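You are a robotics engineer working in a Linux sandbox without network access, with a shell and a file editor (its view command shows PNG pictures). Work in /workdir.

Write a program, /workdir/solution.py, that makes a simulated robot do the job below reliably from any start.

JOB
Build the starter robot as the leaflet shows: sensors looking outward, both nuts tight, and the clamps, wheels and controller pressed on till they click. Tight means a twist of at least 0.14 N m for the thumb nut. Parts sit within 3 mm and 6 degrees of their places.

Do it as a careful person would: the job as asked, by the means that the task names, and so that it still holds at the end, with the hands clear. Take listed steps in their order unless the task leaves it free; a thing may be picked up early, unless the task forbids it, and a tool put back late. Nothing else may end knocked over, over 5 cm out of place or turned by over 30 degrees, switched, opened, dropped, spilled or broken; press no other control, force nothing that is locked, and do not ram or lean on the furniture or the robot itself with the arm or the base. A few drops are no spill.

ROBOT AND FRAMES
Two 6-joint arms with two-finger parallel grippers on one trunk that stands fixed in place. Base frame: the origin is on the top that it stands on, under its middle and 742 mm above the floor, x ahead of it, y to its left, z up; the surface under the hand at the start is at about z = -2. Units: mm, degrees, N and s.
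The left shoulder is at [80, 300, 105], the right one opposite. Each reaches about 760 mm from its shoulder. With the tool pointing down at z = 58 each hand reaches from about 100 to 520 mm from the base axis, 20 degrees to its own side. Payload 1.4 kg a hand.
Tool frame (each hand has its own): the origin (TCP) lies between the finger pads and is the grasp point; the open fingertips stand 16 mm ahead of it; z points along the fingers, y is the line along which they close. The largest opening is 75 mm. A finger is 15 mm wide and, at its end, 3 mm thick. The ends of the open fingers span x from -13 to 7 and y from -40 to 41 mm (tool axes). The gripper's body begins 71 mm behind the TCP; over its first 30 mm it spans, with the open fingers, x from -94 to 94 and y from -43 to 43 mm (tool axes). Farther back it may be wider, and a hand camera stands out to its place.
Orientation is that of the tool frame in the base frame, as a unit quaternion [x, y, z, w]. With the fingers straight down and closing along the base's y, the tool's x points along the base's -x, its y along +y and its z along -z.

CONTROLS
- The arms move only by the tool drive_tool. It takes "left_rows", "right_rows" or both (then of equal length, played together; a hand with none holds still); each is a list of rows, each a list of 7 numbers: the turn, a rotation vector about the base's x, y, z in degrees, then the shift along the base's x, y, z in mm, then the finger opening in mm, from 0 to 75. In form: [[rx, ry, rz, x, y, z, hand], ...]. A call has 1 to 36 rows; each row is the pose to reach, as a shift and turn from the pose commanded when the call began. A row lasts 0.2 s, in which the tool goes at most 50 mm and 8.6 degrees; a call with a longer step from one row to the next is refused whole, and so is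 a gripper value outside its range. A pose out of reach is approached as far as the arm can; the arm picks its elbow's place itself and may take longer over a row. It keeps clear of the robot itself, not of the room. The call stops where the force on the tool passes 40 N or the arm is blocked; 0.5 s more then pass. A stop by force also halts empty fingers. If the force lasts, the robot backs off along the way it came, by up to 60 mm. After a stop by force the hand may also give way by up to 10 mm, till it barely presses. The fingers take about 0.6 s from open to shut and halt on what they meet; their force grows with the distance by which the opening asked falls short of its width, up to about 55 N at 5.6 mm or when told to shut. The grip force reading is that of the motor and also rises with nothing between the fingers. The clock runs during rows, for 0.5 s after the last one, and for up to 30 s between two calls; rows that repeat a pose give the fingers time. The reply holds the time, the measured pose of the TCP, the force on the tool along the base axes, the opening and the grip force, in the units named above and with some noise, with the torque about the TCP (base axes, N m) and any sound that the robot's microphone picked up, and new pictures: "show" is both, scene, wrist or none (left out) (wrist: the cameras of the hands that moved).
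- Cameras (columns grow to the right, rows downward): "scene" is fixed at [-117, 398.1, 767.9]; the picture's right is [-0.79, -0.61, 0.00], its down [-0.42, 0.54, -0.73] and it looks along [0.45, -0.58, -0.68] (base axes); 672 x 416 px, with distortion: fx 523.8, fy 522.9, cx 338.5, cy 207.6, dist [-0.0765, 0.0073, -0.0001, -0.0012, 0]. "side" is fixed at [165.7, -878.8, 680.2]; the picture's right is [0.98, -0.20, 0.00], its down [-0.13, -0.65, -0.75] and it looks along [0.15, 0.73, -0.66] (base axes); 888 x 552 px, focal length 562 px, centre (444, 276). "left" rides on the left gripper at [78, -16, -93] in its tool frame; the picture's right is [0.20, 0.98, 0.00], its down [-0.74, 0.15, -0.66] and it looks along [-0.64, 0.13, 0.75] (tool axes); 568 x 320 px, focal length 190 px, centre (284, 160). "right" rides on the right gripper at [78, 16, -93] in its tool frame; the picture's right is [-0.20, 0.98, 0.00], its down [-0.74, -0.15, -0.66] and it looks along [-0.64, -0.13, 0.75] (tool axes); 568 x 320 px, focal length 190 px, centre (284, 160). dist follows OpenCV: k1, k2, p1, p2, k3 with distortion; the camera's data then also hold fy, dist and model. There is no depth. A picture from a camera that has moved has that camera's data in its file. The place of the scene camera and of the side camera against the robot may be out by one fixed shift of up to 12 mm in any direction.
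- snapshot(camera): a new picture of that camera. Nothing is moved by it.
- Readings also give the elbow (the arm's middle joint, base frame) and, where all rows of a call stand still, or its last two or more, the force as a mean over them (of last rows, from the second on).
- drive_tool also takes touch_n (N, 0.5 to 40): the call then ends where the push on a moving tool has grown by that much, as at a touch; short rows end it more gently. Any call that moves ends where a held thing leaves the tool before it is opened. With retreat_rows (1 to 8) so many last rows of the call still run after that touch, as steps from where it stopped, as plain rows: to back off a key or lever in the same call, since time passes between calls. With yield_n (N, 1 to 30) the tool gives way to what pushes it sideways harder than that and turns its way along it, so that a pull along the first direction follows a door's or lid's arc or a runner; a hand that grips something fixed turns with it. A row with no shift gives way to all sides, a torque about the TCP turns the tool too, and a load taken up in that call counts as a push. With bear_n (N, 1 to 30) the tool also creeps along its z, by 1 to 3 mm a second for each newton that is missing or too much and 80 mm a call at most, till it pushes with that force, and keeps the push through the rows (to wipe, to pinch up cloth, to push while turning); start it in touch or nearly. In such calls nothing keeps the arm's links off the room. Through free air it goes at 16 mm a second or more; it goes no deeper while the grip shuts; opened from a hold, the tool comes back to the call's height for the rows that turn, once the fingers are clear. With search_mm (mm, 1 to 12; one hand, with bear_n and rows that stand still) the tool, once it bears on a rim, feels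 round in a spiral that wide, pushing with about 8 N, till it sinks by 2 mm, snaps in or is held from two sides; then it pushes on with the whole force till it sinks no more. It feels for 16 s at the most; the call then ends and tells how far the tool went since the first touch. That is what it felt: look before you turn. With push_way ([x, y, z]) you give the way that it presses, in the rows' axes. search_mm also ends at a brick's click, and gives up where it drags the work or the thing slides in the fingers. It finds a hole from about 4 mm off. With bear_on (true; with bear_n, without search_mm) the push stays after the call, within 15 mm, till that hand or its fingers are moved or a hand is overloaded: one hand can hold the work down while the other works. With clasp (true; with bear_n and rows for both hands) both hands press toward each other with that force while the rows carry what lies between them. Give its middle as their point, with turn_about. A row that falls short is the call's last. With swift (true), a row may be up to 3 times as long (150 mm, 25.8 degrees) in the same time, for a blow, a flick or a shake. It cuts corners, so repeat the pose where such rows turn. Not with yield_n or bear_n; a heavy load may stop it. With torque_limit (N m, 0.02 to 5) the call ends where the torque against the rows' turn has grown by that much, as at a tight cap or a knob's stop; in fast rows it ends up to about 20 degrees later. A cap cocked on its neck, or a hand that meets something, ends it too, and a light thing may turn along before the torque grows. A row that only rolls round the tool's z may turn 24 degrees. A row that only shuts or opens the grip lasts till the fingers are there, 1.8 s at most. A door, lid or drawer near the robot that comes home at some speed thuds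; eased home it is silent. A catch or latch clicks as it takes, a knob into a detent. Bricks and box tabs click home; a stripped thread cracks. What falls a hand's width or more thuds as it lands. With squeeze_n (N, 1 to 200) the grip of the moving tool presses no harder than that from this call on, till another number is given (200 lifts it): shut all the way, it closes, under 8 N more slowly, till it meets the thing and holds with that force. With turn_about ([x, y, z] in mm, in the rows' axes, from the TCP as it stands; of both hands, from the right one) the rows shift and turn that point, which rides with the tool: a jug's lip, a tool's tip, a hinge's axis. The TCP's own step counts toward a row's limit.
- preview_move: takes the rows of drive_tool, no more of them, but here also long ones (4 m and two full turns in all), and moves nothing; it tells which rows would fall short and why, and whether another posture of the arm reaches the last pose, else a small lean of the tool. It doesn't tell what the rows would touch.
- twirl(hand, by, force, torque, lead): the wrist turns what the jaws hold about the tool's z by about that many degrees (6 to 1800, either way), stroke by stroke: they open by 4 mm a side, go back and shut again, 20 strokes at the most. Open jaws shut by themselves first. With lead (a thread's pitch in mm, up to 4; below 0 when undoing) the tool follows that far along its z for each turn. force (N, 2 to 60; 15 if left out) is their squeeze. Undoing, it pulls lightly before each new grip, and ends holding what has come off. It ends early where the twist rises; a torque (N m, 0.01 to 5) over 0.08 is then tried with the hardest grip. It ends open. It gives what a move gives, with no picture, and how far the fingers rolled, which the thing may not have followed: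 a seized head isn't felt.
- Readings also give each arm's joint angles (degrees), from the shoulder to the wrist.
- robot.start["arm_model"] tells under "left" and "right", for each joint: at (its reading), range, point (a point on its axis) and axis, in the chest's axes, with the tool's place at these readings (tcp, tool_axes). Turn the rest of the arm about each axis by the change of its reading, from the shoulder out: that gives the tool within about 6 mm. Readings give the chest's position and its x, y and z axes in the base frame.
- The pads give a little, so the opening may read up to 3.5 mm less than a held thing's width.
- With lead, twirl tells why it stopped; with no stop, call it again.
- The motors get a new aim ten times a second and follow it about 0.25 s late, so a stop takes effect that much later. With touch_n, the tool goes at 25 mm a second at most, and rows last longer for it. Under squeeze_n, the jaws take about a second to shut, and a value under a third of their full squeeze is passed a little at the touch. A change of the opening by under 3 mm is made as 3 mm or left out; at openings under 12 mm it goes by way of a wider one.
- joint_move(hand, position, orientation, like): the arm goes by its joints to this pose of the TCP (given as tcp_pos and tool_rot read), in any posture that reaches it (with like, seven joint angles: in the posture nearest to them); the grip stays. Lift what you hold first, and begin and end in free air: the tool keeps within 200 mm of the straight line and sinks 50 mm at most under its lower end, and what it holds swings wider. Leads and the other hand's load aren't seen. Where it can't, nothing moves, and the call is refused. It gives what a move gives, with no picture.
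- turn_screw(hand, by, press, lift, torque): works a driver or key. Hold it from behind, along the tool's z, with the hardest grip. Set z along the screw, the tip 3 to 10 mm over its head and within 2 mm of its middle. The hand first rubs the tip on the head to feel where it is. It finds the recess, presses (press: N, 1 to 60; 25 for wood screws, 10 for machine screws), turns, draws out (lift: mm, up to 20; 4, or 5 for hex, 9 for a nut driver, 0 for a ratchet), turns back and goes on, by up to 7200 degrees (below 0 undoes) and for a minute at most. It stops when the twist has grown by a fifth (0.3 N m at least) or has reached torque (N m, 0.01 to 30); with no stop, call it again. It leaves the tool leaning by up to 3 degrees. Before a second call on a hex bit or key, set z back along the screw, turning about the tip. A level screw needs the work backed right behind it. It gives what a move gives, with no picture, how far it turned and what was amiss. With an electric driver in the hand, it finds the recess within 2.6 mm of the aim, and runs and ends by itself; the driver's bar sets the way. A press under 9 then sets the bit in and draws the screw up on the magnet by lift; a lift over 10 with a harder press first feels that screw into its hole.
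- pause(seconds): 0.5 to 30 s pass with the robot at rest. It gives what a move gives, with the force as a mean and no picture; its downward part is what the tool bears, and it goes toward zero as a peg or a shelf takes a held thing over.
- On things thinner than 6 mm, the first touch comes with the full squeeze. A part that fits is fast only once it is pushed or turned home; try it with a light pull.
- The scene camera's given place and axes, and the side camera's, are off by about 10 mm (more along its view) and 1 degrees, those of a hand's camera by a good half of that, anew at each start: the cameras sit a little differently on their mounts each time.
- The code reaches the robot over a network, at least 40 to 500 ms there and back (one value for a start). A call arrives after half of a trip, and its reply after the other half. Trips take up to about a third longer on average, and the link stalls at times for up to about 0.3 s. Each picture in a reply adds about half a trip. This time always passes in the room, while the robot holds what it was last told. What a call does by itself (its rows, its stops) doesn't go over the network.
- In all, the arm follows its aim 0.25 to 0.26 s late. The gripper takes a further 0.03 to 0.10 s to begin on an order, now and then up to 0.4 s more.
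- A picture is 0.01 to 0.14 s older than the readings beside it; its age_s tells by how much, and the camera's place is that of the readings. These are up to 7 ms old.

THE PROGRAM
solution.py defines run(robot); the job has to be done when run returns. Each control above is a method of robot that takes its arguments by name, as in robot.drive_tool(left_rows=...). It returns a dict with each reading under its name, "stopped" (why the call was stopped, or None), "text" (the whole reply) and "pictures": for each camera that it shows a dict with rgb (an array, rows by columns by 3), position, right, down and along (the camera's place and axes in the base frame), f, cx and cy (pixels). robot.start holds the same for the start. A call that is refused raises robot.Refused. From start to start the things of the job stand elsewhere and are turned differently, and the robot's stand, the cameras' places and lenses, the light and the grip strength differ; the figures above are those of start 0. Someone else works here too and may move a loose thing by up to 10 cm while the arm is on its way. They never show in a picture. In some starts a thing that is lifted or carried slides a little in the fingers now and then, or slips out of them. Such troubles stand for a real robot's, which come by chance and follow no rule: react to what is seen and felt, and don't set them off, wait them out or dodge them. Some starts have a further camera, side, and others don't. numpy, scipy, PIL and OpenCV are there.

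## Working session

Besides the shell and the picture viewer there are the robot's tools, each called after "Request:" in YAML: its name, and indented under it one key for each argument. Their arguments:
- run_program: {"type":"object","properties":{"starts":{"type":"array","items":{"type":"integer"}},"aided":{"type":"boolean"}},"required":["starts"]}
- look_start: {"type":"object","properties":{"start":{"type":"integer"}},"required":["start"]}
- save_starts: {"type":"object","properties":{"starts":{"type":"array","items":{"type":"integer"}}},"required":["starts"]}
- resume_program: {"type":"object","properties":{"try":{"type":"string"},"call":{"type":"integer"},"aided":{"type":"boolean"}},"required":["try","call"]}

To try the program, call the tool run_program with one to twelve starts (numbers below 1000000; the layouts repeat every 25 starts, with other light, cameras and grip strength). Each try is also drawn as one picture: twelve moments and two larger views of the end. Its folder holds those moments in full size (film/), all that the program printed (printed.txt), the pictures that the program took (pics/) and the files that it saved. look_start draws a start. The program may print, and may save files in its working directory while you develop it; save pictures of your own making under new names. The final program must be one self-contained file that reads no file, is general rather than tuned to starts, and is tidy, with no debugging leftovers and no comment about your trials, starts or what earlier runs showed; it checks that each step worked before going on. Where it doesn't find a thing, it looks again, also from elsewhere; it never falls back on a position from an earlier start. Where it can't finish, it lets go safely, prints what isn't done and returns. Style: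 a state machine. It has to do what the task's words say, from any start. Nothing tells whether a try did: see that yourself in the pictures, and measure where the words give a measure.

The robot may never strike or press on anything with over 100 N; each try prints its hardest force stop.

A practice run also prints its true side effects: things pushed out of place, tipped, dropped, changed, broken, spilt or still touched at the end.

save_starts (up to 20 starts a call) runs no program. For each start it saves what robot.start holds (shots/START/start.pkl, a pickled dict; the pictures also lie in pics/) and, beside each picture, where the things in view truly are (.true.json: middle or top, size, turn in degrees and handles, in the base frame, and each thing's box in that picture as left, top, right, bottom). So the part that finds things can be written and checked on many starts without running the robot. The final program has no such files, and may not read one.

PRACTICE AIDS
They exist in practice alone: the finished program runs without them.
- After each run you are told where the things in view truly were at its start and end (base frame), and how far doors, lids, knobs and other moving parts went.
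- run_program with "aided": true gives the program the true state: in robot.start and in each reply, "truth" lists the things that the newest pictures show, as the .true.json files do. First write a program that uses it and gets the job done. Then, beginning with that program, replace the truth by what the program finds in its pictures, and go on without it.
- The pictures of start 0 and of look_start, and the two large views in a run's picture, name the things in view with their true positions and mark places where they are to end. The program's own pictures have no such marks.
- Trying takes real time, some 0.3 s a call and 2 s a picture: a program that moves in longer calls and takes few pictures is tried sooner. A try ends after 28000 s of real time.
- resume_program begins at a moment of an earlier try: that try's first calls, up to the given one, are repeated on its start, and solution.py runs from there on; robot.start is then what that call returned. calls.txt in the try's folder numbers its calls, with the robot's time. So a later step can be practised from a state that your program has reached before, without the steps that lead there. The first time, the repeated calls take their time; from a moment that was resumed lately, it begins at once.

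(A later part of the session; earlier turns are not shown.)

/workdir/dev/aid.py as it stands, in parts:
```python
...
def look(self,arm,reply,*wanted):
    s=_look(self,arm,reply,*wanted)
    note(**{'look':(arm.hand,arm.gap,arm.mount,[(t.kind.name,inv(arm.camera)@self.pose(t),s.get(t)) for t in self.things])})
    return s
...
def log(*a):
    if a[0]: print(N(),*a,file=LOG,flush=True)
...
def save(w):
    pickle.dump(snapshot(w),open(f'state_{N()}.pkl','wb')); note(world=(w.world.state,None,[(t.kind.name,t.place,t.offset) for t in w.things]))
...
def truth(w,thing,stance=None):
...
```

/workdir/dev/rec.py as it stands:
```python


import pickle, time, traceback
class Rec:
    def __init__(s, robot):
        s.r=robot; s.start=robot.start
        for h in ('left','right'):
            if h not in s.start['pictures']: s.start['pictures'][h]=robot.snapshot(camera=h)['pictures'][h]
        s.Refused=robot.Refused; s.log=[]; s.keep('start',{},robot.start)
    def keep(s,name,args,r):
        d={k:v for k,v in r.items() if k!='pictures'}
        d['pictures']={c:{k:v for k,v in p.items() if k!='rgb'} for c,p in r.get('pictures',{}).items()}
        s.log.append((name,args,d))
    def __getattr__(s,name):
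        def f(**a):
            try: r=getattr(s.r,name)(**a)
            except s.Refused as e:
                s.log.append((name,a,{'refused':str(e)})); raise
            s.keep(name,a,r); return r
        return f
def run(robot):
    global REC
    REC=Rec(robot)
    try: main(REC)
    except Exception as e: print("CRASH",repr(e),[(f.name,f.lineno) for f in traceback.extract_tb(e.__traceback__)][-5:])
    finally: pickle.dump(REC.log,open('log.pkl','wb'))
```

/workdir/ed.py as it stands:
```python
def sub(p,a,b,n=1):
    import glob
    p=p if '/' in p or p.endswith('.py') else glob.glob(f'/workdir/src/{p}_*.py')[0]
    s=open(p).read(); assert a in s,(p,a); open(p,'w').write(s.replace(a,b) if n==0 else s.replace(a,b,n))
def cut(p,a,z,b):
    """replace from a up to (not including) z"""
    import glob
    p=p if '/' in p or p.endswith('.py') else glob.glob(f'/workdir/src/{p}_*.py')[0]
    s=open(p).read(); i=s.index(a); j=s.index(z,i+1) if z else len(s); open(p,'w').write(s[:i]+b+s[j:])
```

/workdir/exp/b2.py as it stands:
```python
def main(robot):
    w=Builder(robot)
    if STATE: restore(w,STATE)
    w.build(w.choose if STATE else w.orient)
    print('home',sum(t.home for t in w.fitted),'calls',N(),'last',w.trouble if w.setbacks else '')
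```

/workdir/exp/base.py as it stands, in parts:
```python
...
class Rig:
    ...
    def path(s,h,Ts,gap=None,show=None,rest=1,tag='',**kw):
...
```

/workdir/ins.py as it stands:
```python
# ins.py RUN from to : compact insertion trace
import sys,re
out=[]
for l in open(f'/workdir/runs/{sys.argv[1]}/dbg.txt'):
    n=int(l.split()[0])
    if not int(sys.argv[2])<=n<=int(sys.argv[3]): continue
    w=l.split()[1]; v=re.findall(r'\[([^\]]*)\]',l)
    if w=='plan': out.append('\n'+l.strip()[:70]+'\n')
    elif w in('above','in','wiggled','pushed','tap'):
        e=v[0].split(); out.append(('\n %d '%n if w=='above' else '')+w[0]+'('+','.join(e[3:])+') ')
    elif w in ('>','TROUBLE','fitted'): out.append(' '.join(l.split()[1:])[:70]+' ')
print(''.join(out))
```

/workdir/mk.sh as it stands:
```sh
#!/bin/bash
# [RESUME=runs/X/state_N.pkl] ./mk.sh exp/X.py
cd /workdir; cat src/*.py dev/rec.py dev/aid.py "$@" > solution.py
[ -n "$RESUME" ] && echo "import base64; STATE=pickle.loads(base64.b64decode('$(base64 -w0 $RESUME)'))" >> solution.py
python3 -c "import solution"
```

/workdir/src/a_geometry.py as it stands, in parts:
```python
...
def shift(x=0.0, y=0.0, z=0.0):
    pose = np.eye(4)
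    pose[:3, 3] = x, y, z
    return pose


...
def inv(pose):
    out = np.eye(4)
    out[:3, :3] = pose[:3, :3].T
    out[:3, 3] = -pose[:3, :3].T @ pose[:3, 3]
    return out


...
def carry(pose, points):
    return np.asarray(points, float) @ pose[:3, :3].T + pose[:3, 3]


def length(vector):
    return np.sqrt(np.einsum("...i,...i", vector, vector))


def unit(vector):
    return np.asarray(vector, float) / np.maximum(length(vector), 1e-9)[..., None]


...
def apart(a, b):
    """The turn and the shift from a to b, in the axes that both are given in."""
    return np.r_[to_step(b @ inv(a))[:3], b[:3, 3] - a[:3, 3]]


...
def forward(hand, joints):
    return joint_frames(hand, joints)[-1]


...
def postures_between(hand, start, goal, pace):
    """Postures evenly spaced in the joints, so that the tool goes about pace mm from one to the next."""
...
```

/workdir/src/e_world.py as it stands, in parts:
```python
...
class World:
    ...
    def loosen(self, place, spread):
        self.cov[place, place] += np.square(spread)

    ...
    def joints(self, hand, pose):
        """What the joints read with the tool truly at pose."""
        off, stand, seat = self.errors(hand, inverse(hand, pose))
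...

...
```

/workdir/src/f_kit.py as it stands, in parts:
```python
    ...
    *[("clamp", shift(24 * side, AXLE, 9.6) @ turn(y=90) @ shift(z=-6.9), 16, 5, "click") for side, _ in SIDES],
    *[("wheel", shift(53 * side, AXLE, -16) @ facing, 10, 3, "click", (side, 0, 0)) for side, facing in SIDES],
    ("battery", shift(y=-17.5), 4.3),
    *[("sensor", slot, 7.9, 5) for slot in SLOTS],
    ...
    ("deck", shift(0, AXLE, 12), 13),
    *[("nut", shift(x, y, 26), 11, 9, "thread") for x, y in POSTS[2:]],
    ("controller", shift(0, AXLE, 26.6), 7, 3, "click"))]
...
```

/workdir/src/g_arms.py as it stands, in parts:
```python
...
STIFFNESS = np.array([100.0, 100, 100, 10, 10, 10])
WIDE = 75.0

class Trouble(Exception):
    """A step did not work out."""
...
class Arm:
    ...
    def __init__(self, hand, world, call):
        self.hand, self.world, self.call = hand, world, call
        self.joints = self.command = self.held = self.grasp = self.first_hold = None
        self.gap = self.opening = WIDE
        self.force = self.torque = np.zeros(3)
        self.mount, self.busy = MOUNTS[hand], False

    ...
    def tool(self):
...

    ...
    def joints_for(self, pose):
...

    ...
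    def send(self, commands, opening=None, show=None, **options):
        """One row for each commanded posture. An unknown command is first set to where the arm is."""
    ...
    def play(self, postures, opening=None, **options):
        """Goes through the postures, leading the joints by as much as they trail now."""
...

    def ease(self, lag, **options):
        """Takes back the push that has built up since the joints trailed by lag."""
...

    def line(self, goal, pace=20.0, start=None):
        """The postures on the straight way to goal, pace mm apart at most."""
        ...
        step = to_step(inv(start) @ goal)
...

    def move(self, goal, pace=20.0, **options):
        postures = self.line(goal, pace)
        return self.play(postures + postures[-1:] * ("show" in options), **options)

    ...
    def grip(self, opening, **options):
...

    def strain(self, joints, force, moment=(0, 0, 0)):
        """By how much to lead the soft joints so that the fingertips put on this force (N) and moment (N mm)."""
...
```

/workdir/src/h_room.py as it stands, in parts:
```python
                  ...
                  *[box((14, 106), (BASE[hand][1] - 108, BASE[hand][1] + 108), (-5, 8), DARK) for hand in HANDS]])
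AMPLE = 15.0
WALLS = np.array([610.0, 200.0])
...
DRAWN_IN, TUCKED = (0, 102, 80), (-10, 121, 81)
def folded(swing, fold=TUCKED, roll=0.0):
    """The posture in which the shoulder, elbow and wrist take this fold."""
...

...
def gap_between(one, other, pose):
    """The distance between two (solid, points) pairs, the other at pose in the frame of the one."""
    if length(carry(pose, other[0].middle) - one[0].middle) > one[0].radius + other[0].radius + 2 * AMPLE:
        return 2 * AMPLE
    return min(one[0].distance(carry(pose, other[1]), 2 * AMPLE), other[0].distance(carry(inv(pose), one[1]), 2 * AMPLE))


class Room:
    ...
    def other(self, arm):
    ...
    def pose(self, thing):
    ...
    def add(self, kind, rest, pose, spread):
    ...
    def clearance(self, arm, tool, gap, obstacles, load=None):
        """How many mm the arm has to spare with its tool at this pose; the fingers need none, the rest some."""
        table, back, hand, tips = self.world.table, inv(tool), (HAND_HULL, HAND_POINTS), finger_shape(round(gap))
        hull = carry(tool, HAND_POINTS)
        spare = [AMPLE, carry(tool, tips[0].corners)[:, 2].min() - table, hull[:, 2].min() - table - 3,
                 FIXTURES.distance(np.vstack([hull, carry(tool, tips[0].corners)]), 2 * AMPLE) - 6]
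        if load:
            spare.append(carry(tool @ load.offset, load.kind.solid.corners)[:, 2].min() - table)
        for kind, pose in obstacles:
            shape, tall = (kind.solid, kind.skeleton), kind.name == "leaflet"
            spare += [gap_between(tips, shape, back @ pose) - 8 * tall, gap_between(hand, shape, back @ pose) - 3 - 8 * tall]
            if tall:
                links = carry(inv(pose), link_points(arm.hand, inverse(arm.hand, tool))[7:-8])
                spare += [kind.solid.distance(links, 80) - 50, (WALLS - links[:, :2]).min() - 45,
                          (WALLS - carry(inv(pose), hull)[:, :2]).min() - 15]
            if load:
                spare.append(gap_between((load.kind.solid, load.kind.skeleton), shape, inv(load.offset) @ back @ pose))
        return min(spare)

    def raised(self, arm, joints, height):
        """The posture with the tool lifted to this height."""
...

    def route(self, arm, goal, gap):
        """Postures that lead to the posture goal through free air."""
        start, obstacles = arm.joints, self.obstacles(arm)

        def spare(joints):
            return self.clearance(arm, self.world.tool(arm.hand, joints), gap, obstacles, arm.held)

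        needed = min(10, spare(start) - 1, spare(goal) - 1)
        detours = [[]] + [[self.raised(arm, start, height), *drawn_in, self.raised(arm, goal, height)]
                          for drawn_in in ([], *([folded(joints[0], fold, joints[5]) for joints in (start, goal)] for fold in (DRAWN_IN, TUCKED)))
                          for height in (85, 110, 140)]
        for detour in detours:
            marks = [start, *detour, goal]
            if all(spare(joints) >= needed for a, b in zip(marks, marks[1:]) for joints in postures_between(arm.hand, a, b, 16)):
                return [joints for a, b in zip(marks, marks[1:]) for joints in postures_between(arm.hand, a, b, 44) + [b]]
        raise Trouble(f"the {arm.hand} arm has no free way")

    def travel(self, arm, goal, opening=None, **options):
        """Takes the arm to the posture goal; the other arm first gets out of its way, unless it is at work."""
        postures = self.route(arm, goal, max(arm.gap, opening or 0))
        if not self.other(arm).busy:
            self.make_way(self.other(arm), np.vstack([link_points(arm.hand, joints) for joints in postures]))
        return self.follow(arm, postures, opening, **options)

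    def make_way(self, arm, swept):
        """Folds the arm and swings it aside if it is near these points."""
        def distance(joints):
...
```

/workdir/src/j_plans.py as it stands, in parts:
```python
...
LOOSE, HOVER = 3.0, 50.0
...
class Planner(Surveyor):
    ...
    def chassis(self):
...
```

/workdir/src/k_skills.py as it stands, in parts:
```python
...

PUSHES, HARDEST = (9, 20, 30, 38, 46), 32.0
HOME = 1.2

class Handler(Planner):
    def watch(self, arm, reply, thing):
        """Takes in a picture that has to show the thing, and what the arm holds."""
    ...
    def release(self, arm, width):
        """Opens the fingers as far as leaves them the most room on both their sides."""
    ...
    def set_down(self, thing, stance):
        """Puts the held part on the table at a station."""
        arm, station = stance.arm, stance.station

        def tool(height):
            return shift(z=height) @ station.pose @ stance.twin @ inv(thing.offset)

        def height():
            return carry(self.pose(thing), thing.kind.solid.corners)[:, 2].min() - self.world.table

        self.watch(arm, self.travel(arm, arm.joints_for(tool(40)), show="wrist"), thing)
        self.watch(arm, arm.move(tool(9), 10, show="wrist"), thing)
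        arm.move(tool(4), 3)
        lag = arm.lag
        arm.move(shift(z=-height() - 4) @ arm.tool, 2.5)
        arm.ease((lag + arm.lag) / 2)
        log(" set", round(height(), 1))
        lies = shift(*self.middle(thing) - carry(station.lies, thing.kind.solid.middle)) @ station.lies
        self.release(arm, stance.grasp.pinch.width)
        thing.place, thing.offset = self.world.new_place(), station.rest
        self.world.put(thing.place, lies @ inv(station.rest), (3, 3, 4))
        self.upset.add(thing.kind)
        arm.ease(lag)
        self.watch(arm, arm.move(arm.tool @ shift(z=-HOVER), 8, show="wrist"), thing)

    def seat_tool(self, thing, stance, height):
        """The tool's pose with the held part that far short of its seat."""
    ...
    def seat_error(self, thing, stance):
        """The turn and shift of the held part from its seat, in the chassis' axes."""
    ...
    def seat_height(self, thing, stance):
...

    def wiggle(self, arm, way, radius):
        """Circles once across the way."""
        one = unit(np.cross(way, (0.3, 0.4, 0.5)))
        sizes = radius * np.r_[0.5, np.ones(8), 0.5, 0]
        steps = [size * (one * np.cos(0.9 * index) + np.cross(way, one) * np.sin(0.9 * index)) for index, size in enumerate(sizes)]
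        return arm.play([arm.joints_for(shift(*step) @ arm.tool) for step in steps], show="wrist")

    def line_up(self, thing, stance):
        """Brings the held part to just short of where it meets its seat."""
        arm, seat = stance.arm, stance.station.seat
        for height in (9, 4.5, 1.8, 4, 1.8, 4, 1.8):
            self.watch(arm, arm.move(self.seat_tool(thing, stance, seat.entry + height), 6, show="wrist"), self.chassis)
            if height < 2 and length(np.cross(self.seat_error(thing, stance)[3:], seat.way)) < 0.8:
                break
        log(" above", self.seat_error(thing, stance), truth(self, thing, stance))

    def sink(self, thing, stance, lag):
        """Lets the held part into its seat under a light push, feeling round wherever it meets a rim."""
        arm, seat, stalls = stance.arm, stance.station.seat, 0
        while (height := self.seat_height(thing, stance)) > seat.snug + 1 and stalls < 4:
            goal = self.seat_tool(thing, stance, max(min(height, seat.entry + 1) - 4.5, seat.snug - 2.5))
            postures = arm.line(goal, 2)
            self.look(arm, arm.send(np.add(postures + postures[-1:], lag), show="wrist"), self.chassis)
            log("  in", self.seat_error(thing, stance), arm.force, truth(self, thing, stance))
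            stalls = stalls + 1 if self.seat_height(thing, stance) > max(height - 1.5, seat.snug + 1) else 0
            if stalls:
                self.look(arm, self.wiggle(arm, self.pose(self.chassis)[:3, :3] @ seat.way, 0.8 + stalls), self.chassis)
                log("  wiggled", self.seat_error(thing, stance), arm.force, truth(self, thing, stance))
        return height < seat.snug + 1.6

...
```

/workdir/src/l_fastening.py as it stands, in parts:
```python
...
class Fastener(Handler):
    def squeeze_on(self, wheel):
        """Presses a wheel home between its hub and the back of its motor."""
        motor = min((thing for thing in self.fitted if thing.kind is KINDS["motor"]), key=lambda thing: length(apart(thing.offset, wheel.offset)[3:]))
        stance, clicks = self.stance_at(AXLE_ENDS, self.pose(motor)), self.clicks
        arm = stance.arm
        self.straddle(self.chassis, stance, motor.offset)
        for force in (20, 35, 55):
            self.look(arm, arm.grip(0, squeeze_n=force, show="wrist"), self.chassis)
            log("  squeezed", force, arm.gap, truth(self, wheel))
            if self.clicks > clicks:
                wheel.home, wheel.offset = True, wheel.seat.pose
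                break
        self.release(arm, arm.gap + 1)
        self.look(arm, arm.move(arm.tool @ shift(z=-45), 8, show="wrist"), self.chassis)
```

```bash
cd /workdir; cat > /tmp/e1.py <<'E'
import sys; sys.path.insert(0,'/workdir')
from ed import *
sub('f','("battery", shift(y=-17.5), 4.3)','("battery", shift(0, -17.5, 1.4), 3)')
sub('g','WIDE = 75.0','STICKING = np.array([1.3, 1.3, 1.3, 3, 3, 3])\nWIDE = 75.0')
sub('g','self.force = self.torque = np.zeros(3)','self.force, self.torque, self.free_lag = np.zeros(3), np.zeros(3), np.zeros(6)')
sub('g','''        postures = self.line(goal, pace)
        return self.play(postures + postures[-1:] * ("show" in options), **options)''','''        """Goes straight to the goal, with no more lead than the joints need in free air."""
        postures, lag = self.line(goal, pace), np.clip(self.lag, self.free_lag - STICKING, self.free_lag + STICKING)
        return self.send(np.add(postures + postures[-1:] * ("show" in options), lag), **options)''')
sub('h','AMPLE = 15.0','AMPLE = 22.0')
sub('h','''one[0].radius + other[0].radius + 2 * AMPLE:
        return 2 * AMPLE
    return min(one[0].distance(carry(pose, other[1]), 2 * AMPLE), other[0].distance(carry(inv(pose), one[1]), 2 * AMPLE))
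''','''one[0].radius + other[0].radius + FAR:
        return FAR
    return min(one[0].distance(carry(pose, other[1]), FAR), other[0].distance(carry(inv(pose), one[1]), FAR))


def paced(postures, spares):
    """Some of the closely spaced postures of a leg: more of them near its ends and where there is little room."""
    index = 0
    while index < len(postures):
        index += int(np.clip(min(min(spares[index:index + 6]) / 5, 1 + index, (len(postures) - index + 1) / 2), 1, 4))
        yield postures[index - 1]
''')
sub('h','AMPLE = 22.0','AMPLE, FAR = 22.0, 33.0')
sub('h','tips[0].corners)]), 2 * AMPLE)','tips[0].corners)]), FAR)')
cut('h','    def route(self','    def travel(self','''    def route(self, arm, goal, gap):
        """Postures that lead to the posture goal through free air, with more room the farther they are from the two ends."""
        start, obstacles = arm.joints, self.obstacles(arm)

        def spare(joints):
            return self.clearance(arm, self.world.tool(arm.hand, joints), gap, obstacles, arm.held)

        ends, ways = np.array([forward(arm.hand, joints)[:3, 3] for joints in (start, goal)]), []
        least = np.array([spare(start), spare(goal)]) - 1
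        detours = [[]] + [[self.raised(arm, start, height), *drawn_in, self.raised(arm, goal, height)]
                          for drawn_in in ([], *([folded(joints[0], fold, joints[5]) for joints in (start, goal)] for fold in (DRAWN_IN, TUCKED)))
                          for height in (85, 110, 140)]
        for detour in detours:
            marks = [start, *detour, goal]
            legs = [postures_between(arm.hand, a, b, 11) for a, b in zip(marks, marks[1:])]
            spares = [[spare(joints) for joints in leg] for leg in legs]
            wished = [min(18, *least + length(ends - forward(arm.hand, joints)[:3, 3]) / 5) for leg in legs for joints in leg]
            if np.hstack(spares).min() >= min(8, *least):
                ways.append(((wished - np.hstack(spares)).max(), [joints for leg in zip(legs, spares) for joints in paced(*leg)]))
                if ways[-1][0] < len(ways):
                    break
        if not ways:
            raise Trouble(f"the {arm.hand} arm has no free way")
        return min(ways, key=lambda way: way[0])[1] + [goal]

''')
sub('k','''PUSHES, HARDEST = (9, 20, 30, 38, 46), 32.0
HOME = 1.2''','''HARDEST, HOME = 32.0, 1.7''')
cut('k','    def wiggle(self','    def line_up(self','')
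cut('k','    def sink(self',None,'''    def touch_look(self, arm, reply):
        """Takes in a picture after a touch that may have shifted the chassis."""
        self.world.loosen(self.chassis.place, 1.5)
        self.look(arm, reply, self.chassis)

    def sink(self, thing, stance, lag):
        """Lets the held part into its seat as far as it goes under a light push; gives how far it has yet to go."""
        arm, seat, before = stance.arm, stance.station.seat, np.inf
        while seat.snug - 1 < (height := self.seat_height(thing, stance)) < before - 1:
            before, postures = height, arm.line(self.seat_tool(thing, stance, min(height, seat.entry + 1) - 5), 2)
            self.touch_look(arm, arm.send(np.add(postures + postures[-1:], lag), show="wrist"))
            log("  in", self.seat_error(thing, stance), arm.force, truth(self, thing, stance))
        return height

    def sweep(self, thing, stance, count):
        """Slides the held part, which rests on a rim, across the middle of its seat, each time a little differently."""
        arm, way, start = stance.arm, stance.station.seat.way, stance.arm.tool
        miss = self.seat_error(thing, stance)[3:] + 0.35 * np.cos(2.4 * count + np.array([0, np.pi / 2, 0]))
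        across = self.pose(self.chassis)[:3, :3] @ np.cross(way, np.cross(way, miss))
        for _ in range(9):
            arm.play(arm.line(shift(*unit(across) * 2.2) @ arm.tool, 1.2))
            if apart(start, arm.tool)[3:] @ unit(across) > length(across) + 0.9:
                break
        log("  wiggled", self.seat_error(thing, stance), arm.force, truth(self, thing, stance))

    def press(self, arm, lag, force):
        """Presses down with about this force and lets off again; gives the force that was felt."""
        arm.ease(lag + arm.strain(arm.joints, (0, 0, -force)))
        felt = length(arm.force)
        self.touch_look(arm, arm.ease(lag, show="wrist"))
        return felt

    def insert(self, thing, stance):
        """Feels the held part into its seat and presses it home, if it is of a kind that is pressed from above."""
        arm, seat, clicks = stance.arm, stance.station.seat, self.clicks
        lag, force = arm.lag, 20 if seat.snug else 8
        for count in range(10):
            height = self.sink(thing, stance, lag)
            if seat.hold in ("thread", "shaft") and height < seat.snug + 1.2:
                arm.ease(lag)
                return True
            if seat.hold in ("", "click") and height < seat.snug + 2.5:
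                force *= min(1.3, HARDEST / self.press(arm, lag, force))
                log("  pushed", self.seat_error(thing, stance), round(force), truth(self, thing, stance))
                thing.home = self.clicks > clicks if seat.hold else self.seat_height(thing, stance) < HOME
                if thing.home:
                    return True
            elif count > 4:
                break
            self.sweep(thing, stance, count)
        arm.ease(lag)
        return False

    def withdraw(self, arm):
        """Draws the opened fingers out of the work."""
        goal = arm.tool @ shift(z=-45)
        reply = arm.move(goal, 8, show="wrist")
        return arm.move(goal, 8, show="wrist") if reply["stopped"] else reply

    def fit(self, thing, stance):
        """Puts the held part into its seat and lets go."""
        arm, seat = stance.arm, stance.station.seat
        hover = shift(z=25) @ self.seat_tool(thing, stance, seat.entry + 3)
        self.watch(arm, self.travel(arm, arm.joints_for(hover), show="wrist"), self.chassis)
        for attempt in range(4):
            self.line_up(thing, stance)
            if attempt == 3:
                raise Trouble(f"the {thing.kind.name} does not go in")
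            if self.insert(thing, stance):
                break
        if seat.hold == "thread":
            raise Stop(self, thing, stance)
        height = 0 if thing.home else self.seat_height(thing, stance)
        self.release(arm, stance.grasp.pinch.width)
        thing.place, thing.offset, thing.seat = self.chassis.place, shift(*np.multiply(seat.way, height)) @ seat.pose, seat
        self.fitted.append(thing)
        self.touch_look(arm, self.withdraw(arm))
        log(" fitted", thing.home, truth(self, thing, stance))


''')
sub('k','self.watch(arm, arm.move(arm.tool @ shift(z=-HOVER), 8, show="wrist"), thing)','self.watch(arm, self.withdraw(arm), thing)')
sub('k','''                break
        log(" above"''','''                break
        if length(self.seat_error(thing, stance)[3:] - np.multiply(seat.way, seat.entry)) > 7:
            raise Trouble(f"something is in the way of the {thing.kind.name}")
        log(" above"''')
sub('l','self.look(arm, arm.move(arm.tool @ shift(z=-45), 8, show="wrist"), self.chassis)','self.touch_look(arm, self.withdraw(arm))')
sub('l','self.look(arm, arm.grip(0, squeeze_n=force, show="wrist"), self.chassis)','self.touch_look(arm, arm.grip(0, squeeze_n=force, show="wrist"))')
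sub('f','10, 3, "click", (side','10, 3, "shaft", (side')
sub('f','11, 9, "thread"','11, 10, "thread"')
open('dev/aid.py','a').write('''class Stop(Exception):
    def __init__(s,w,*a): save(w)


''')
E
python3 /tmp/e1.py; ./mk.sh exp/b2.py
```

```text
(no output)
```

Request:
run_program:
  starts: [11,6,19]
  aided: true

```text
start 11: the program ran to its end; ended at 1039 s after 579 calls; force stops 0; side effects: sr clamp is still touched; picture: runs/026_start11/film.png
truly, at the start (base frame, mm): robot chassis middle [286.0, 73.0, 16.0], turned -83.0 degrees; square motor middle [237.0, 164.0, -1.0], turned 104.0 degrees; square motor middle [274.0, -61.0, -1.0], turned 83.0 degrees; spacer middle [300.0, 151.0, 3.0], turned -128.0 degrees; spacer middle [162.0, -224.0, 3.0], turned -113.0 degrees; spacer middle [146.0, 41.0, 3.0], turned 160.0 degrees; spacer middle [383.0, -38.0, 3.0], turned 116.0 degrees; deck board middle [344.0, 268.0, 8.0], turned -95.0 degrees; yellow battery middle [404.0, 141.0, -1.0], turned -109.0 degrees; wall sensor middle [175.0, -146.0, 5.0], turned -10.0 degrees; wall sensor middle [182.0, -2.0, 5.0], turned 16.0 degrees; wall sensor middle [362.0, -333.0, 5.0], turned -63.0 degrees; motor clamp middle [464.0, -50.0, -2.0], turned -62.0 degrees; drive wheel middle [251.0, 298.0, 15.0], turned -77.0 degrees; thumb nut middle [479.0, -217.0, -1.0], turned -42.0 degrees; motor clamp middle [182.0, 142.0, -2.0], turned -122.0 degrees
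truly, at the end (base frame, mm): robot chassis middle [282.0, 67.0, 16.0], turned -84.0 degrees; square motor middle [307.0, 101.0, 11.0], turned 172.0 degrees; square motor middle [313.0, 38.0, 11.0], turned 7.0 degrees; spacer middle [300.0, 151.0, 3.0], turned -128.0 degrees; spacer middle [162.0, -224.0, 3.0], turned -113.0 degrees; spacer middle [146.0, 41.0, 3.0], turned 160.0 degrees; spacer middle [383.0, -38.0, 3.0], turned 116.0 degrees; deck board middle [344.0, 268.0, 8.0], turned -95.0 degrees; yellow battery middle [404.0, 141.0, -1.0], turned -109.0 degrees; wall sensor middle [175.0, -146.0, 5.0], turned -10.0 degrees; wall sensor middle [182.0, -2.0, 5.0], turned 16.0 degrees; wall sensor middle [362.0, -333.0, 5.0], turned -63.0 degrees; motor clamp middle [464.0, -50.0, -2.0], turned -62.0 degrees; drive wheel middle [251.0, 298.0, 15.0], turned -77.0 degrees; thumb nut middle [479.0, -217.0, -1.0], turned -42.0 degrees; motor clamp middle [308.0, 97.0, 34.0], turned -83.0 degrees
home 2 calls 579 last the clamp does not go in

start 6: the program ran to its end; ended at 1238 s after 510 calls; force stops 4, the hardest at 43 N; side effects: sr chassis is still touched; sr chassis does not stay where it was left; picture: runs/026_start6/film.png
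truly, at the start (base frame, mm): robot chassis middle [356.0, -81.0, 23.0], turned -176.0 degrees; square motor middle [185.0, 126.0, 7.0], turned 89.0 degrees; square motor middle [247.0, -67.0, 7.0], turned 85.0 degrees; spacer middle [246.0, 118.0, 11.0], turned 92.0 degrees; spacer middle [199.0, 45.0, 11.0], turned 84.0 degrees; spacer middle [174.0, -144.0, 11.0], turned -146.0 degrees; spacer middle [288.0, -196.0, 11.0], turned -117.0 degrees; deck board middle [380.0, 259.0, 16.0], turned -69.0 degrees; yellow battery middle [389.0, 391.0, 6.0], turned 124.0 degrees; wall sensor middle [284.0, -347.0, 13.0], turned -100.0 degrees; wall sensor middle [457.0, -126.0, 13.0], turned -122.0 degrees; wall sensor middle [438.0, -255.0, 13.0], turned -1.0 degrees; motor clamp middle [231.0, 165.0, 6.0], turned 33.0 degrees; drive wheel middle [144.0, 217.0, 22.0], turned -123.0 degrees; thumb nut middle [301.0, 73.0, 6.0], turned 111.0 degrees; motor clamp middle [421.0, 17.0, 6.0], turned 18.0 degrees
truly, at the end (base frame, mm): robot chassis middle [507.0, -196.0, 66.0], turned 159.0 degrees; square motor middle [526.0, -233.0, 60.0], turned 4.0 degrees; square motor middle [444.0, -207.0, 7.0], turned -21.0 degrees; spacer middle [246.0, 118.0, 11.0], turned 92.0 degrees; spacer middle [199.0, 45.0, 11.0], turned 84.0 degrees; spacer middle [174.0, -144.0, 11.0], turned -146.0 degrees; spacer middle [288.0, -196.0, 11.0], turned -117.0 degrees; deck board middle [380.0, 259.0, 16.0], turned -69.0 degrees; yellow battery middle [389.0, 391.0, 6.0], turned 124.0 degrees; wall sensor middle [284.0, -347.0, 13.0], turned -100.0 degrees; wall sensor middle [457.0, -126.0, 13.0], turned -122.0 degrees; wall sensor middle [438.0, -255.0, 13.0], turned -1.0 degrees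; motor clamp middle [519.0, -230.0, 62.0], turned -20.0 degrees; drive wheel middle [144.0, 217.0, 22.0], turned -123.0 degrees; thumb nut middle [301.0, 73.0, 6.0], turned 111.0 degrees; drive wheel middle [129.0, -192.0, 22.0], turned -101.0 degrees
home 3 calls 510 last no clamp can be brought to its place

start 19: the program ran to its end; ended at 743 s after 429 calls; force stops 0; side effects: sr motor is still touched; picture: runs/026_start19/film.png
truly, at the start (base frame, mm): robot chassis middle [309.0, 26.0, 17.0], turned 1.0 degrees; square motor middle [175.0, 63.0, 1.0], turned 77.0 degrees; square motor middle [391.0, -88.0, 1.0], turned 118.0 degrees; spacer middle [398.0, 91.0, 5.0], turned 81.0 degrees; spacer middle [471.0, -2.0, 5.0], turned 92.0 degrees; spacer middle [385.0, 289.0, 5.0], turned -94.0 degrees; spacer middle [237.0, 131.0, 5.0], turned 45.0 degrees; deck board middle [475.0, 257.0, 10.0], turned -101.0 degrees; yellow battery middle [335.0, 340.0, 0.0], turned -101.0 degrees; wall sensor middle [443.0, -148.0, 7.0], turned -36.0 degrees; wall sensor middle [509.0, -208.0, 7.0], turned 47.0 degrees; wall sensor middle [288.0, -267.0, 7.0], turned -152.0 degrees; motor clamp middle [386.0, 199.0, 0.0], turned -54.0 degrees; drive wheel middle [313.0, 220.0, 16.0], turned -73.0 degrees; thumb nut middle [405.0, 22.0, 0.0], turned 34.0 degrees; motor clamp middle [484.0, 155.0, 0.0], turned 35.0 degrees
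truly, at the end (base frame, mm): robot chassis middle [310.0, 24.0, 17.0], turned 2.0 degrees; square motor middle [277.0, 51.0, 13.0], turned -88.0 degrees; square motor middle [335.0, 53.0, 27.0], turned 159.0 degrees; spacer middle [398.0, 91.0, 5.0], turned 81.0 degrees; spacer middle [471.0, -2.0, 5.0], turned 92.0 degrees; spacer middle [385.0, 289.0, 5.0], turned -94.0 degrees; spacer middle [237.0, 131.0, 5.0], turned 45.0 degrees; deck board middle [475.0, 257.0, 10.0], turned -101.0 degrees; yellow battery middle [335.0, 340.0, 0.0], turned -101.0 degrees; wall sensor middle [443.0, -148.0, 7.0], turned -36.0 degrees; wall sensor middle [509.0, -208.0, 7.0], turned 47.0 degrees; wall sensor middle [288.0, -267.0, 7.0], turned -152.0 degrees; motor clamp middle [386.0, 199.0, 0.0], turned -54.0 degrees; drive wheel middle [313.0, 220.0, 16.0], turned -73.0 degrees; thumb nut middle [405.0, 22.0, 0.0], turned 34.0 degrees; motor clamp middle [484.0, 155.0, 0.0], turned 35.0 degrees
home 1 calls 429 last the motor does not go in
```

```bash
cd /workdir; python3 ins.py 026_start19 0 200 | cut -c1-900;  python3 ins.py 026_start11 0 330| cut -c1-900; python3 ins.py 026_start6 0 510 | cut -c1-700
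```

```text
36 plan motor 2 left [177.5  58.3] [286.   45.8] [0, 0]

 49 a(0.2,0.5,12.2) i(0.9,-0.7,6.) i(0.4,-0.2,3.) i(0.3,-0.,1.9) i(0.2,-0.1,1.5) p(0.5,-0.,-0.8) fitted True T[310, 24, 17]2/0 [0 1 0]/90 
57 plan motor 2 right [389.8 -98.7] [335.7  42.7] [-11, -11]

 73 a(-0.,0.6,12.2) i(-0.5,0.,7.1) i(-0.4,-0.1,6.6) w(0.1,2.,6.4) i(0.6,1.4,6.9) w(0.,-0.5,7.) i(-0.2,-0.2,6.7) w(1.3,-1.7,6.6) i(0.8,-0.6,6.7) w(-1.5,1.5,6.8) i(-1.2,1.,7.) w(1.7,-1.1,6.8) i(0.8,-0.9,6.9) 
 96 a(0.2,0.4,12.2) i(-0.4,-0.4,6.6) i(-0.3,-0.4,6.4) w(-0.6,1.9,5.9) i(-0.3,1.3,6.3) w(2.2,-1.3,6.6) i(1.9,-0.6,6.5) w(-1.8,0.6,7.1) i(-1.2,0.5,6.8) w(1.1,-1.,6.1) i(0.8,-0.4,6.7) w(-0.5,1.1,6.7) i(0.6,-0.,6.8) 
 126 a(0.2,-0.2,11.9) i(-0.6,-1.2,6.5) i(-0.4,-1.4,6.4) w(-0.8,1.2,5.9) i(0.6,-0.1,6.4) w(-0.7,0.8,6.6) i(0.6,-0.,6.5) w(-2.2,-0.8,7.2) i(-0.7,-1.1,6.7) w(0.9,2.9,6.4) i(1.6,2.2,6.8) w(-0.3,-1.4,7.4) i(-0.3,-0.7,6.6) 
 160 a(-0.4,0.8,11.8) TROUBLE the motor does not go in [('deliver', 1936), ('fit', 1832)] 
162 plan motor 1 right [337.3  40. ] [334.9  41.7] [-11]

 168 a(-0.2,-0.5,10.9) i(0.3,-0.7,6.8) i(0.2,-0.9,6.4) w(-1.5,0.5,6.3) i(0.3,-0.8,6.3) w(0.8,3.1,6.1) i(1.8,1.5,6.8) w(-1.,-1.7,7.) i(0.5,-0.5,6.7) w(-1.5,1.5,6.4) i(0.3,0.4,6.8) w(1.5,-1.1,6.9) i(2.2,-1.5,6.7) 
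 191 a(0.1,0.6,12.1) i(-0.9,0.4,6.7) i(-0.8,0.3,6.4) w(0.4,-1.,6.4) i(-0.6,0.3,6.4) w(1.5,-0.9,6.5) i(-0.3,0.8,6.6) 

39 plan motor 2 left [239.6 160.5] [311.  96.] [0, 0]

 56 a(0.9,0.6,12.4) i(-0.3,-0.3,5.8) i(0.9,0.7,2.4) i(1.7,0.1,-0.6) p(2.1,0.1,-2.7) fitted True T[285, 73, 16]-82/0 [ 1 -1 0]/90 
63 plan motor 2 left [273.3 -64.5] [315.3  47.9] [-11, -11]

 83 a(1.,1.5,14.4) i(-1.1,0.9,9.2) i(-0.7,0.9,8.7) w(0.6,-0.7,8.6) i(-0.5,-0.,9.2) w(4.3,2.,6.) i(3.4,3.5,5.5) w(-1.6,-1.5,1.8) i(2.4,0.3,0.6) p(2.2,0.3,-1.7) fitted True T[281, 76, 16]-82/0 [ 0 -1 0]/90 
103 plan clamp 47 left [184.6 139.9] [260. -50.] [0, 0]

120 plan clamp 38 right [257.2 -48.5] [ 260.  -156.9] [-34, 34]

142 plan clamp 11 right [ 261.6 -143.9] [312.5  52.6] [0, 0]

 156 a(0.6,-0.2,17.3) i(-1.1,0.2,15.2) i(-2.1,-0.1,11.) i(-2.5,-0.2,10.8) w(1.,1.4,10.5) i(-1.7,0.,10.8) w(1.,1.8,10.6) i(-1.2,0.,10.7) w(1.7,0.9,10.8) i(-1.5,0.3,10.7) w(0.9,1.9,10.9) i(-1.8,0.3,10.8) w(2.1,0.7,11.1) i(-2.,0.4,10.7) 
 195 a(-0.3,-0.6,16.4) i(-1.,-0.3,14.1) i(-0.,0.2,10.9) i(-0.2,0.1,10.8) w(-1.2,-0.9,10.8) i(-0.3,0.2,10.8) w(1.7,1.3,10.9) i(0.4,0.4,10.7) w(-1.4,-1.1,10.8) i(0.1,-0.1,10.9) w(-3.,1.,10.8) i(-0.8,0.4,10.9) w(1.8,-1.,11.1) i(-2.,0.2,10.8) 
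 225 a(-0.3,-0.3,17.4) i(-0.4,-0.3,11.7) i(-1.2,0.3,10.7) w(1.3,1.7,10.6) i(-0.8,0.2,10.6) w(1.2,1.,10.6) i(-0.3,0.4,10.5) w(-0.8,-2.8,11.) i(-1.2,0.3,10.9) w(0.6,1.7,10.7) i(-0.8,0.2,10.7) w(1.6,1.1,11.1) i(-0.8,0.1,10.7) 
 255 a(0.1,0.1,17.8) TROUBLE the clamp does not go in [('deliver', 1936), ('fit', 1832)] 
257 plan clamp 14 right [316.4  36.3] [309.3 100.6] [-22]

 266 a(-1.,0.4,19.8) i(0.,0.9,15.7) i(1.5,-0.2,10.9) i(1.1,-0.2,10.6) w(-1.8,0.9,10.7) i(-0.3,0.5,10.8) w(1.7,0.8,11.) i(0.5,0.,10.8) w(-1.2,-1.7,10.6) i(0.,-0.2,10.9) w(-0.8,1.8,10.7) i(-0.4,0.4,10.8) w(1.8,-1.,10.5) i(0.7,0.1,10.7) 
 291 a(0.6,0.5,18.1) i(-1.3,0.8,15.7) i(-0.2,-0.3,12.2) i(-1.6,0.1,10.6) i(-2.6,0.3,10.7) w(0.6,0.8,10.7) i(-3.4,0.4,10.7) w(2.8,0.9,10.8) i(-2.4,0.5,10.6) w(1.7,0.2,10.9) i(-3.2,0.4,10.6) w(1.1,1.3,10.5) i(-2.1,0.5,10.7) w(1.8,1.,11.) i(-2.4,0.4,10.8) 

17 plan motor 2 right [232.3 -71.9] [ 319.3 -114.2] [0, 0]

 32 a(-0.4,0.4,11.6) i(0.9,0.1,5.7) i(-0.1,-0.2,4.9) w(-0.7,1.1,4.9) i(-0.,-0.2,5.1) w(-0.3,1.7,4.8) i(0.2,-0.2,5.) w(-0.6,-0.9,5.6) i(-0.1,-0.5,5.1) w(-0.9,1.,5.) i(-0.1,-0.5,5.) w(1.,2.,5.4) i(0.7,0.1,5.2) 
 63 a(0.1,0.1,12.8) i(0.3,0.3,6.3) i(0.8,0.3,4.9) i(0.7,0.4,4.9) w(-2.3,-0.8,4.8) i(-0.4,0.2,4.9) w(1.,-0.2,4.5) i(-0.3,0.2,4.8) w(0.5,-1.6,4.7) i(-0.5,0.2,4.5) p(-0.1,-0.1,5.) w(-0.7,1.1,5.1) i(-0.4,0.1,4.9) w(1.,-0.8,4.8) i(-0.1,0.3,4.7) p(-0.,0.2,4.8) w(-0.1,-1.3,4.9) i(-0.4,-0.6,4.7) p(-0.4,-0.6,4.6) w(0.1,2.2,4.7) i(-0.1,-0.4,4.9) 
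 108 a(0.1,-0.,12.4) i(2.7,-0.2,4.9) i(2.1,-0.6,4.1) p(2.4,-0.5,3.5) w(-1.5,1.,3.5) i(2.3,-0.9,3.) p(2.,-0.7,2.9) w(-0.5,2.5,2.4) i(1.8,-1.,2.8) p(1.9,-0.8,2.6) w(-0.6,1.4,2.7) i(2.5,-0.9,2.7) p(1.9,-0.7,2.2) w(-0.1,2.6,2.5) i(2.2,-0.9,2.4) p(2.1,-0.7,2.) w(-0.2,1.7,2.) i(2.2,-0.8,2.3) p(4.3,-1.,5.1) w(-0.2,3.,5.6) i(4.9,-1.,4.6) p(3.4,-0.7,3.7) w(-0.8,2.6,4.1) i(4.1,-0.8,3.9) p(3.5,-0.6,3.4) w(0.1,1.7,3.9) i(2.,-0.4,3.1) p(2.3,-0.3,2.8) w(-2.6,2.3,3.) i(2.9,-0.3,2.8) p(2.7,-0.2,2.6) w(0.3,2.,2.3) TROUBLE the chassis is not where it was [('deliver', 1936), ('fit', 18 
234 plan motor 4 right [ 548.2 -299.4] [ 534.3 -257. ] [-11]

 238 a(-0.7,-0.,12.9) i(-0.1,-0.1,8.4) i(-0.6,0.1,7.6) w(0.8,-0.1,5.5) i(-0.9,-0.3,6.1) w(1.3,1.5,5.2) i(-0.3,1.,5.2) w(-0.3,-2.7,5.6) i(-1.1,1.2,5.5) w(2.5,-3.5,4.6) i(-1.,0.8,5.6) w(4.5,-2.5,4.3) i(2.8,-1.,3.7) p(2.2,-0.5,3.) w(-2.1,-0.,3.1) i(2.6,-0.9,3.3) p(2.6,-0.6,3.2) w(-1.5,0.1,2.3) i(2.2,-0.6,3.1) p(2.4,-0.5,2.3) w(-3.2,-1.5,2.1) i(2.6,-0.7,3.2) p(1.9,-0.6,1.7) fitted True T[549, -214, 23]-153/0 [3 0 3]/81 
286 plan motor 20 left [170.5 123.9] [310. -25.] [0, 0]

307 plan motor 6 right [316.5 -17.7] [ 570.9 -232.5] [-23, -23]

 323 a(0.5,-0.2,6.) i(-1.,-0.9,4.5) i(-1.5,-0.8,4.4) p(0.4,-1.2,2.7) w(-2.1,1.,2.5) i(-0.1,-1.2,2.4) p(0.3,-1.2,2.5) w(1.,2.,1.5) i(-0.1,-1.2,2.2) p(0.1,-1.2,2.2) w(0.8,0.7,1.7) i(1.7,-0.9,3.3) p(1.6,-0.9,2.7) w(-1.5,1.4,2.4) i(2.,-0.8,3.3) p(1.6,-0.9,2.6) w(-1.9,-0.1,2.9) i(2.2,-0.8,3.7) > stopped in row 32 (right hand): the arm was blocked (hand on somethi p(1.6,-0.9,2.7) w(-1.6,1.6,2.1) i(1.6,-0.9,2.8) > stopped in row 34 (right hand): the force on the tool passed its lim p(0.8,-1.,3.) w(0.5,2.8,3.3) i(2.,-0.7,3.) > stopped in row 31 (right hand): the force on the tool passed its lim p(-4.1,1.1,3.7) w(1.4,-1.3,2.8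) i(1.9,-0.9,2.7) > stopped in row 31 (right hand): the force on the tool pa
 405 a(2.3,-0.4,4.4) i(1.2,-0.8,2.9) i(1.2,-0.8,3.1) p(1.9,-0.8,3.2) w(-2.5,0.6,2.9) i(1.7,-0.8,3.4) p(1.4,-0.8,2.7) w(-1.5,2.4,3.9) i(2.3,-0.6,3.8) p(2.3,-0.6,3.8) w(-1.,1.7,4.6) i(2.6,-0.6,4.3) p(2.1,-0.7,3.6) w(-1.4,1.,5.8) i(2.7,-0.5,4.6) i(3.2,-0.5,5.2) w(-1.,0.4,7.) i(3.,-0.5,4.9) i(3.,-0.5,5.3) TROUBLE the chassis is not where it was [('deliver', 1936), ('fit', 18 
443 plan motor 5 right [ 454.7 -191.6] [ 543.4 -232. ] [-23]

 450 a(-0.1,0.6,12.8) i(0.2,0.6,7.8) i(-0.1,0.6,8.2) w(-1.7,-2.4,7.2) i(-2.9,-0.5,3.) i(-2.9,-0.4,3.1) p(-2.9,-0.2,0.9) fitted True T[541, -198, 23]159/0 [0 0 2]/92 
460 plan clamp 38 left [216.6 162.9] [ 360.  -181.9] [34, -45]

479 plan clamp 15 right [ 360.  -177.2] [ 549.5 -236.9] [-23, -22]

 494 a(0.2,0.1,16.5) i(0.2,0.1,10.6) i(0.6,0.3,6.4) i(0.4,0.,3.7) p(0.8,-0.2,1.9) w(-1.3,1.7,1.3) > heard: snap p(0.4,0.1,0.6) fitted True T[515, -197, 47]159/3 [ 1 0 -1]/3 TROUBLE no clamp can be brought to its place [('choose', 1909), ('plan TROUBLE no clamp can be brought to its place [('choose', 1909), ('plan TROUBLE no clamp can be brought to its place [('choose', 1909), ('plan TROUBLE no clamp can be brought to its place [('choose', 1909), ('plan 
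```

```bash
cd /workdir; sq(){ sed -e 's/  */ /g' -e 's/\[ /[/g' -e 's/\. / /g'; }; awk '$1>=69&&$1<=84' runs/026_start19/dbg.txt | sq; awk '($1>=52&&$1<=63)||($1>=152&&$1<=168)' runs/026_start11/dbg.txt | sq; python3 v.py 026_start19 75 75n -s 4.5 -b 224,80,344,200; cp /tmp/m.png /tmp/a.png; python3 v.py 026_start11 198 198n -s 4.5 -b 224,80,344,200; cp /tmp/m.png /tmp/b.png;  python3 v.py 026_start6 34 34n -s 4.5 -b 224,80,344,200; python3 -c "
import cv2,numpy as np
a=[cv2.imread(f'/tmp/{n}.png') for n in 'abm']; w=a[0].shape[1]//2
cv2.imwrite('/tmp/m.png',np.vstack([np.hstack([i[:,:w] for i in a]),np.hstack([i[:,w:] for i in a])]))"
```

```text
73 above [0.1 -0.3 0 -0 0.6 12.2] T[310, 24, 17]2/0 [-3 1 15]/91
74 in [0.1 -0.3 0.2 -0.5 0 7.1] [-0.3 0.9 -0.2] T[310, 24, 17]2/0 [-4 1 10]/91
75 in [0.1 -0.2 0.1 -0.4 -0.1 6.6] [0.9 2.3 3.1] T[310, 24, 17]2/0 [-4 1 10]/91
77 wiggled [0 -0.2 0 0.1 2 6.4] [-0.8 -1.2 0.1] T[310, 24, 17]2/0 [-3 2 10]/91
78 in [0.1 -0.2 -0.1 0.6 1.4 6.9] [1.3 2.1 3.9] T[310, 24, 17]2/0 [-3 2 10]/91
81 wiggled [1 -0.9 -0.3 0 -0.5 7 ] [1.9 2.1 2.5] T[310, 24, 17]2/0 [-4 1 10]/91
82 in [0.5 -0.2 0 -0.2 -0.2 6.7] [0 -0.8 0.7] T[310, 24, 17]2/0 [-4 0 10]/91
84 wiggled [0.5 -0.2 -0.1 1.3 -1.7 6.6] [-1 -0.5 0.3] T[310, 24, 17]2/0 [-3 0 10]/91
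56 above [0.2 -0.4 0 0.9 0.6 12.4] T[286, 73, 16]-83/0 [-1 0 14]/91
57 in [0.2 0 -0.4 -0.3 -0.3 5.8] [-0.3 0.5 0.1] T[286, 73, 16]-83/0 [-3 -1 8]/91
58 in [0.5 -0 -0.8 0.9 0.7 2.4] [-0.1 -0.1 0.4] T[286, 73, 16]-83/0 [-2 0 4]/91
59 in [0.8 -0.4 -0.3 1.7 0.1 -0.6] [0.6 0 1.8] T[286, 73, 16]-83/0 [0 1 1]/91
61 pushed [1.2 -0.1 -0.5 2.1 0.1 -2.7] 26 T[286, 73, 16]-83/0 [0 -1 0]/90
62 release 4.0 0.2
63 fitted True T[285, 73, 16]-82/0 [1 -1 0]/90
63 plan motor 2 left [273.3 -64.5] [315.3 47.9] [-11, -11]
152 picked -1.2 [0.4 22.9 0.2 -7.5 0 -0.4]
156 above [-0.1 0.3 0.2 0.6 -0.2 17.3] T[281, 76, 16]-82/0 [-1 0 16]/67
157 in [0.2 -0.8 0.1 -1.1 0.2 15.2] [-0.8 -1 0.2] T[281, 76, 16]-82/0 [-2 0 14]/67
158 in [-0.2 0.6 0.1 -2.1 -0.1 11 ] [1 1.2 0.4] T[281, 76, 16]-82/0 [-3 0 10]/67
159 in [-0 0.4 -0.2 -2.5 -0.2 10.8] [0.4 -0.2 2.5] T[281, 76, 16]-82/0 [-3 0 10]/67
165 wiggled [0.4 2.1 0.1 1 1.4 10.5] [0.8 1.3 1.5] T[282, 75, 16]-82/0 [-2 0 10]/65
166 in [0.2 0.6 0 -1.7 0 10.8] [-0.6 -0.4 1.3] T[282, 75, 16]-82/0 [-2 0 10]/66
```

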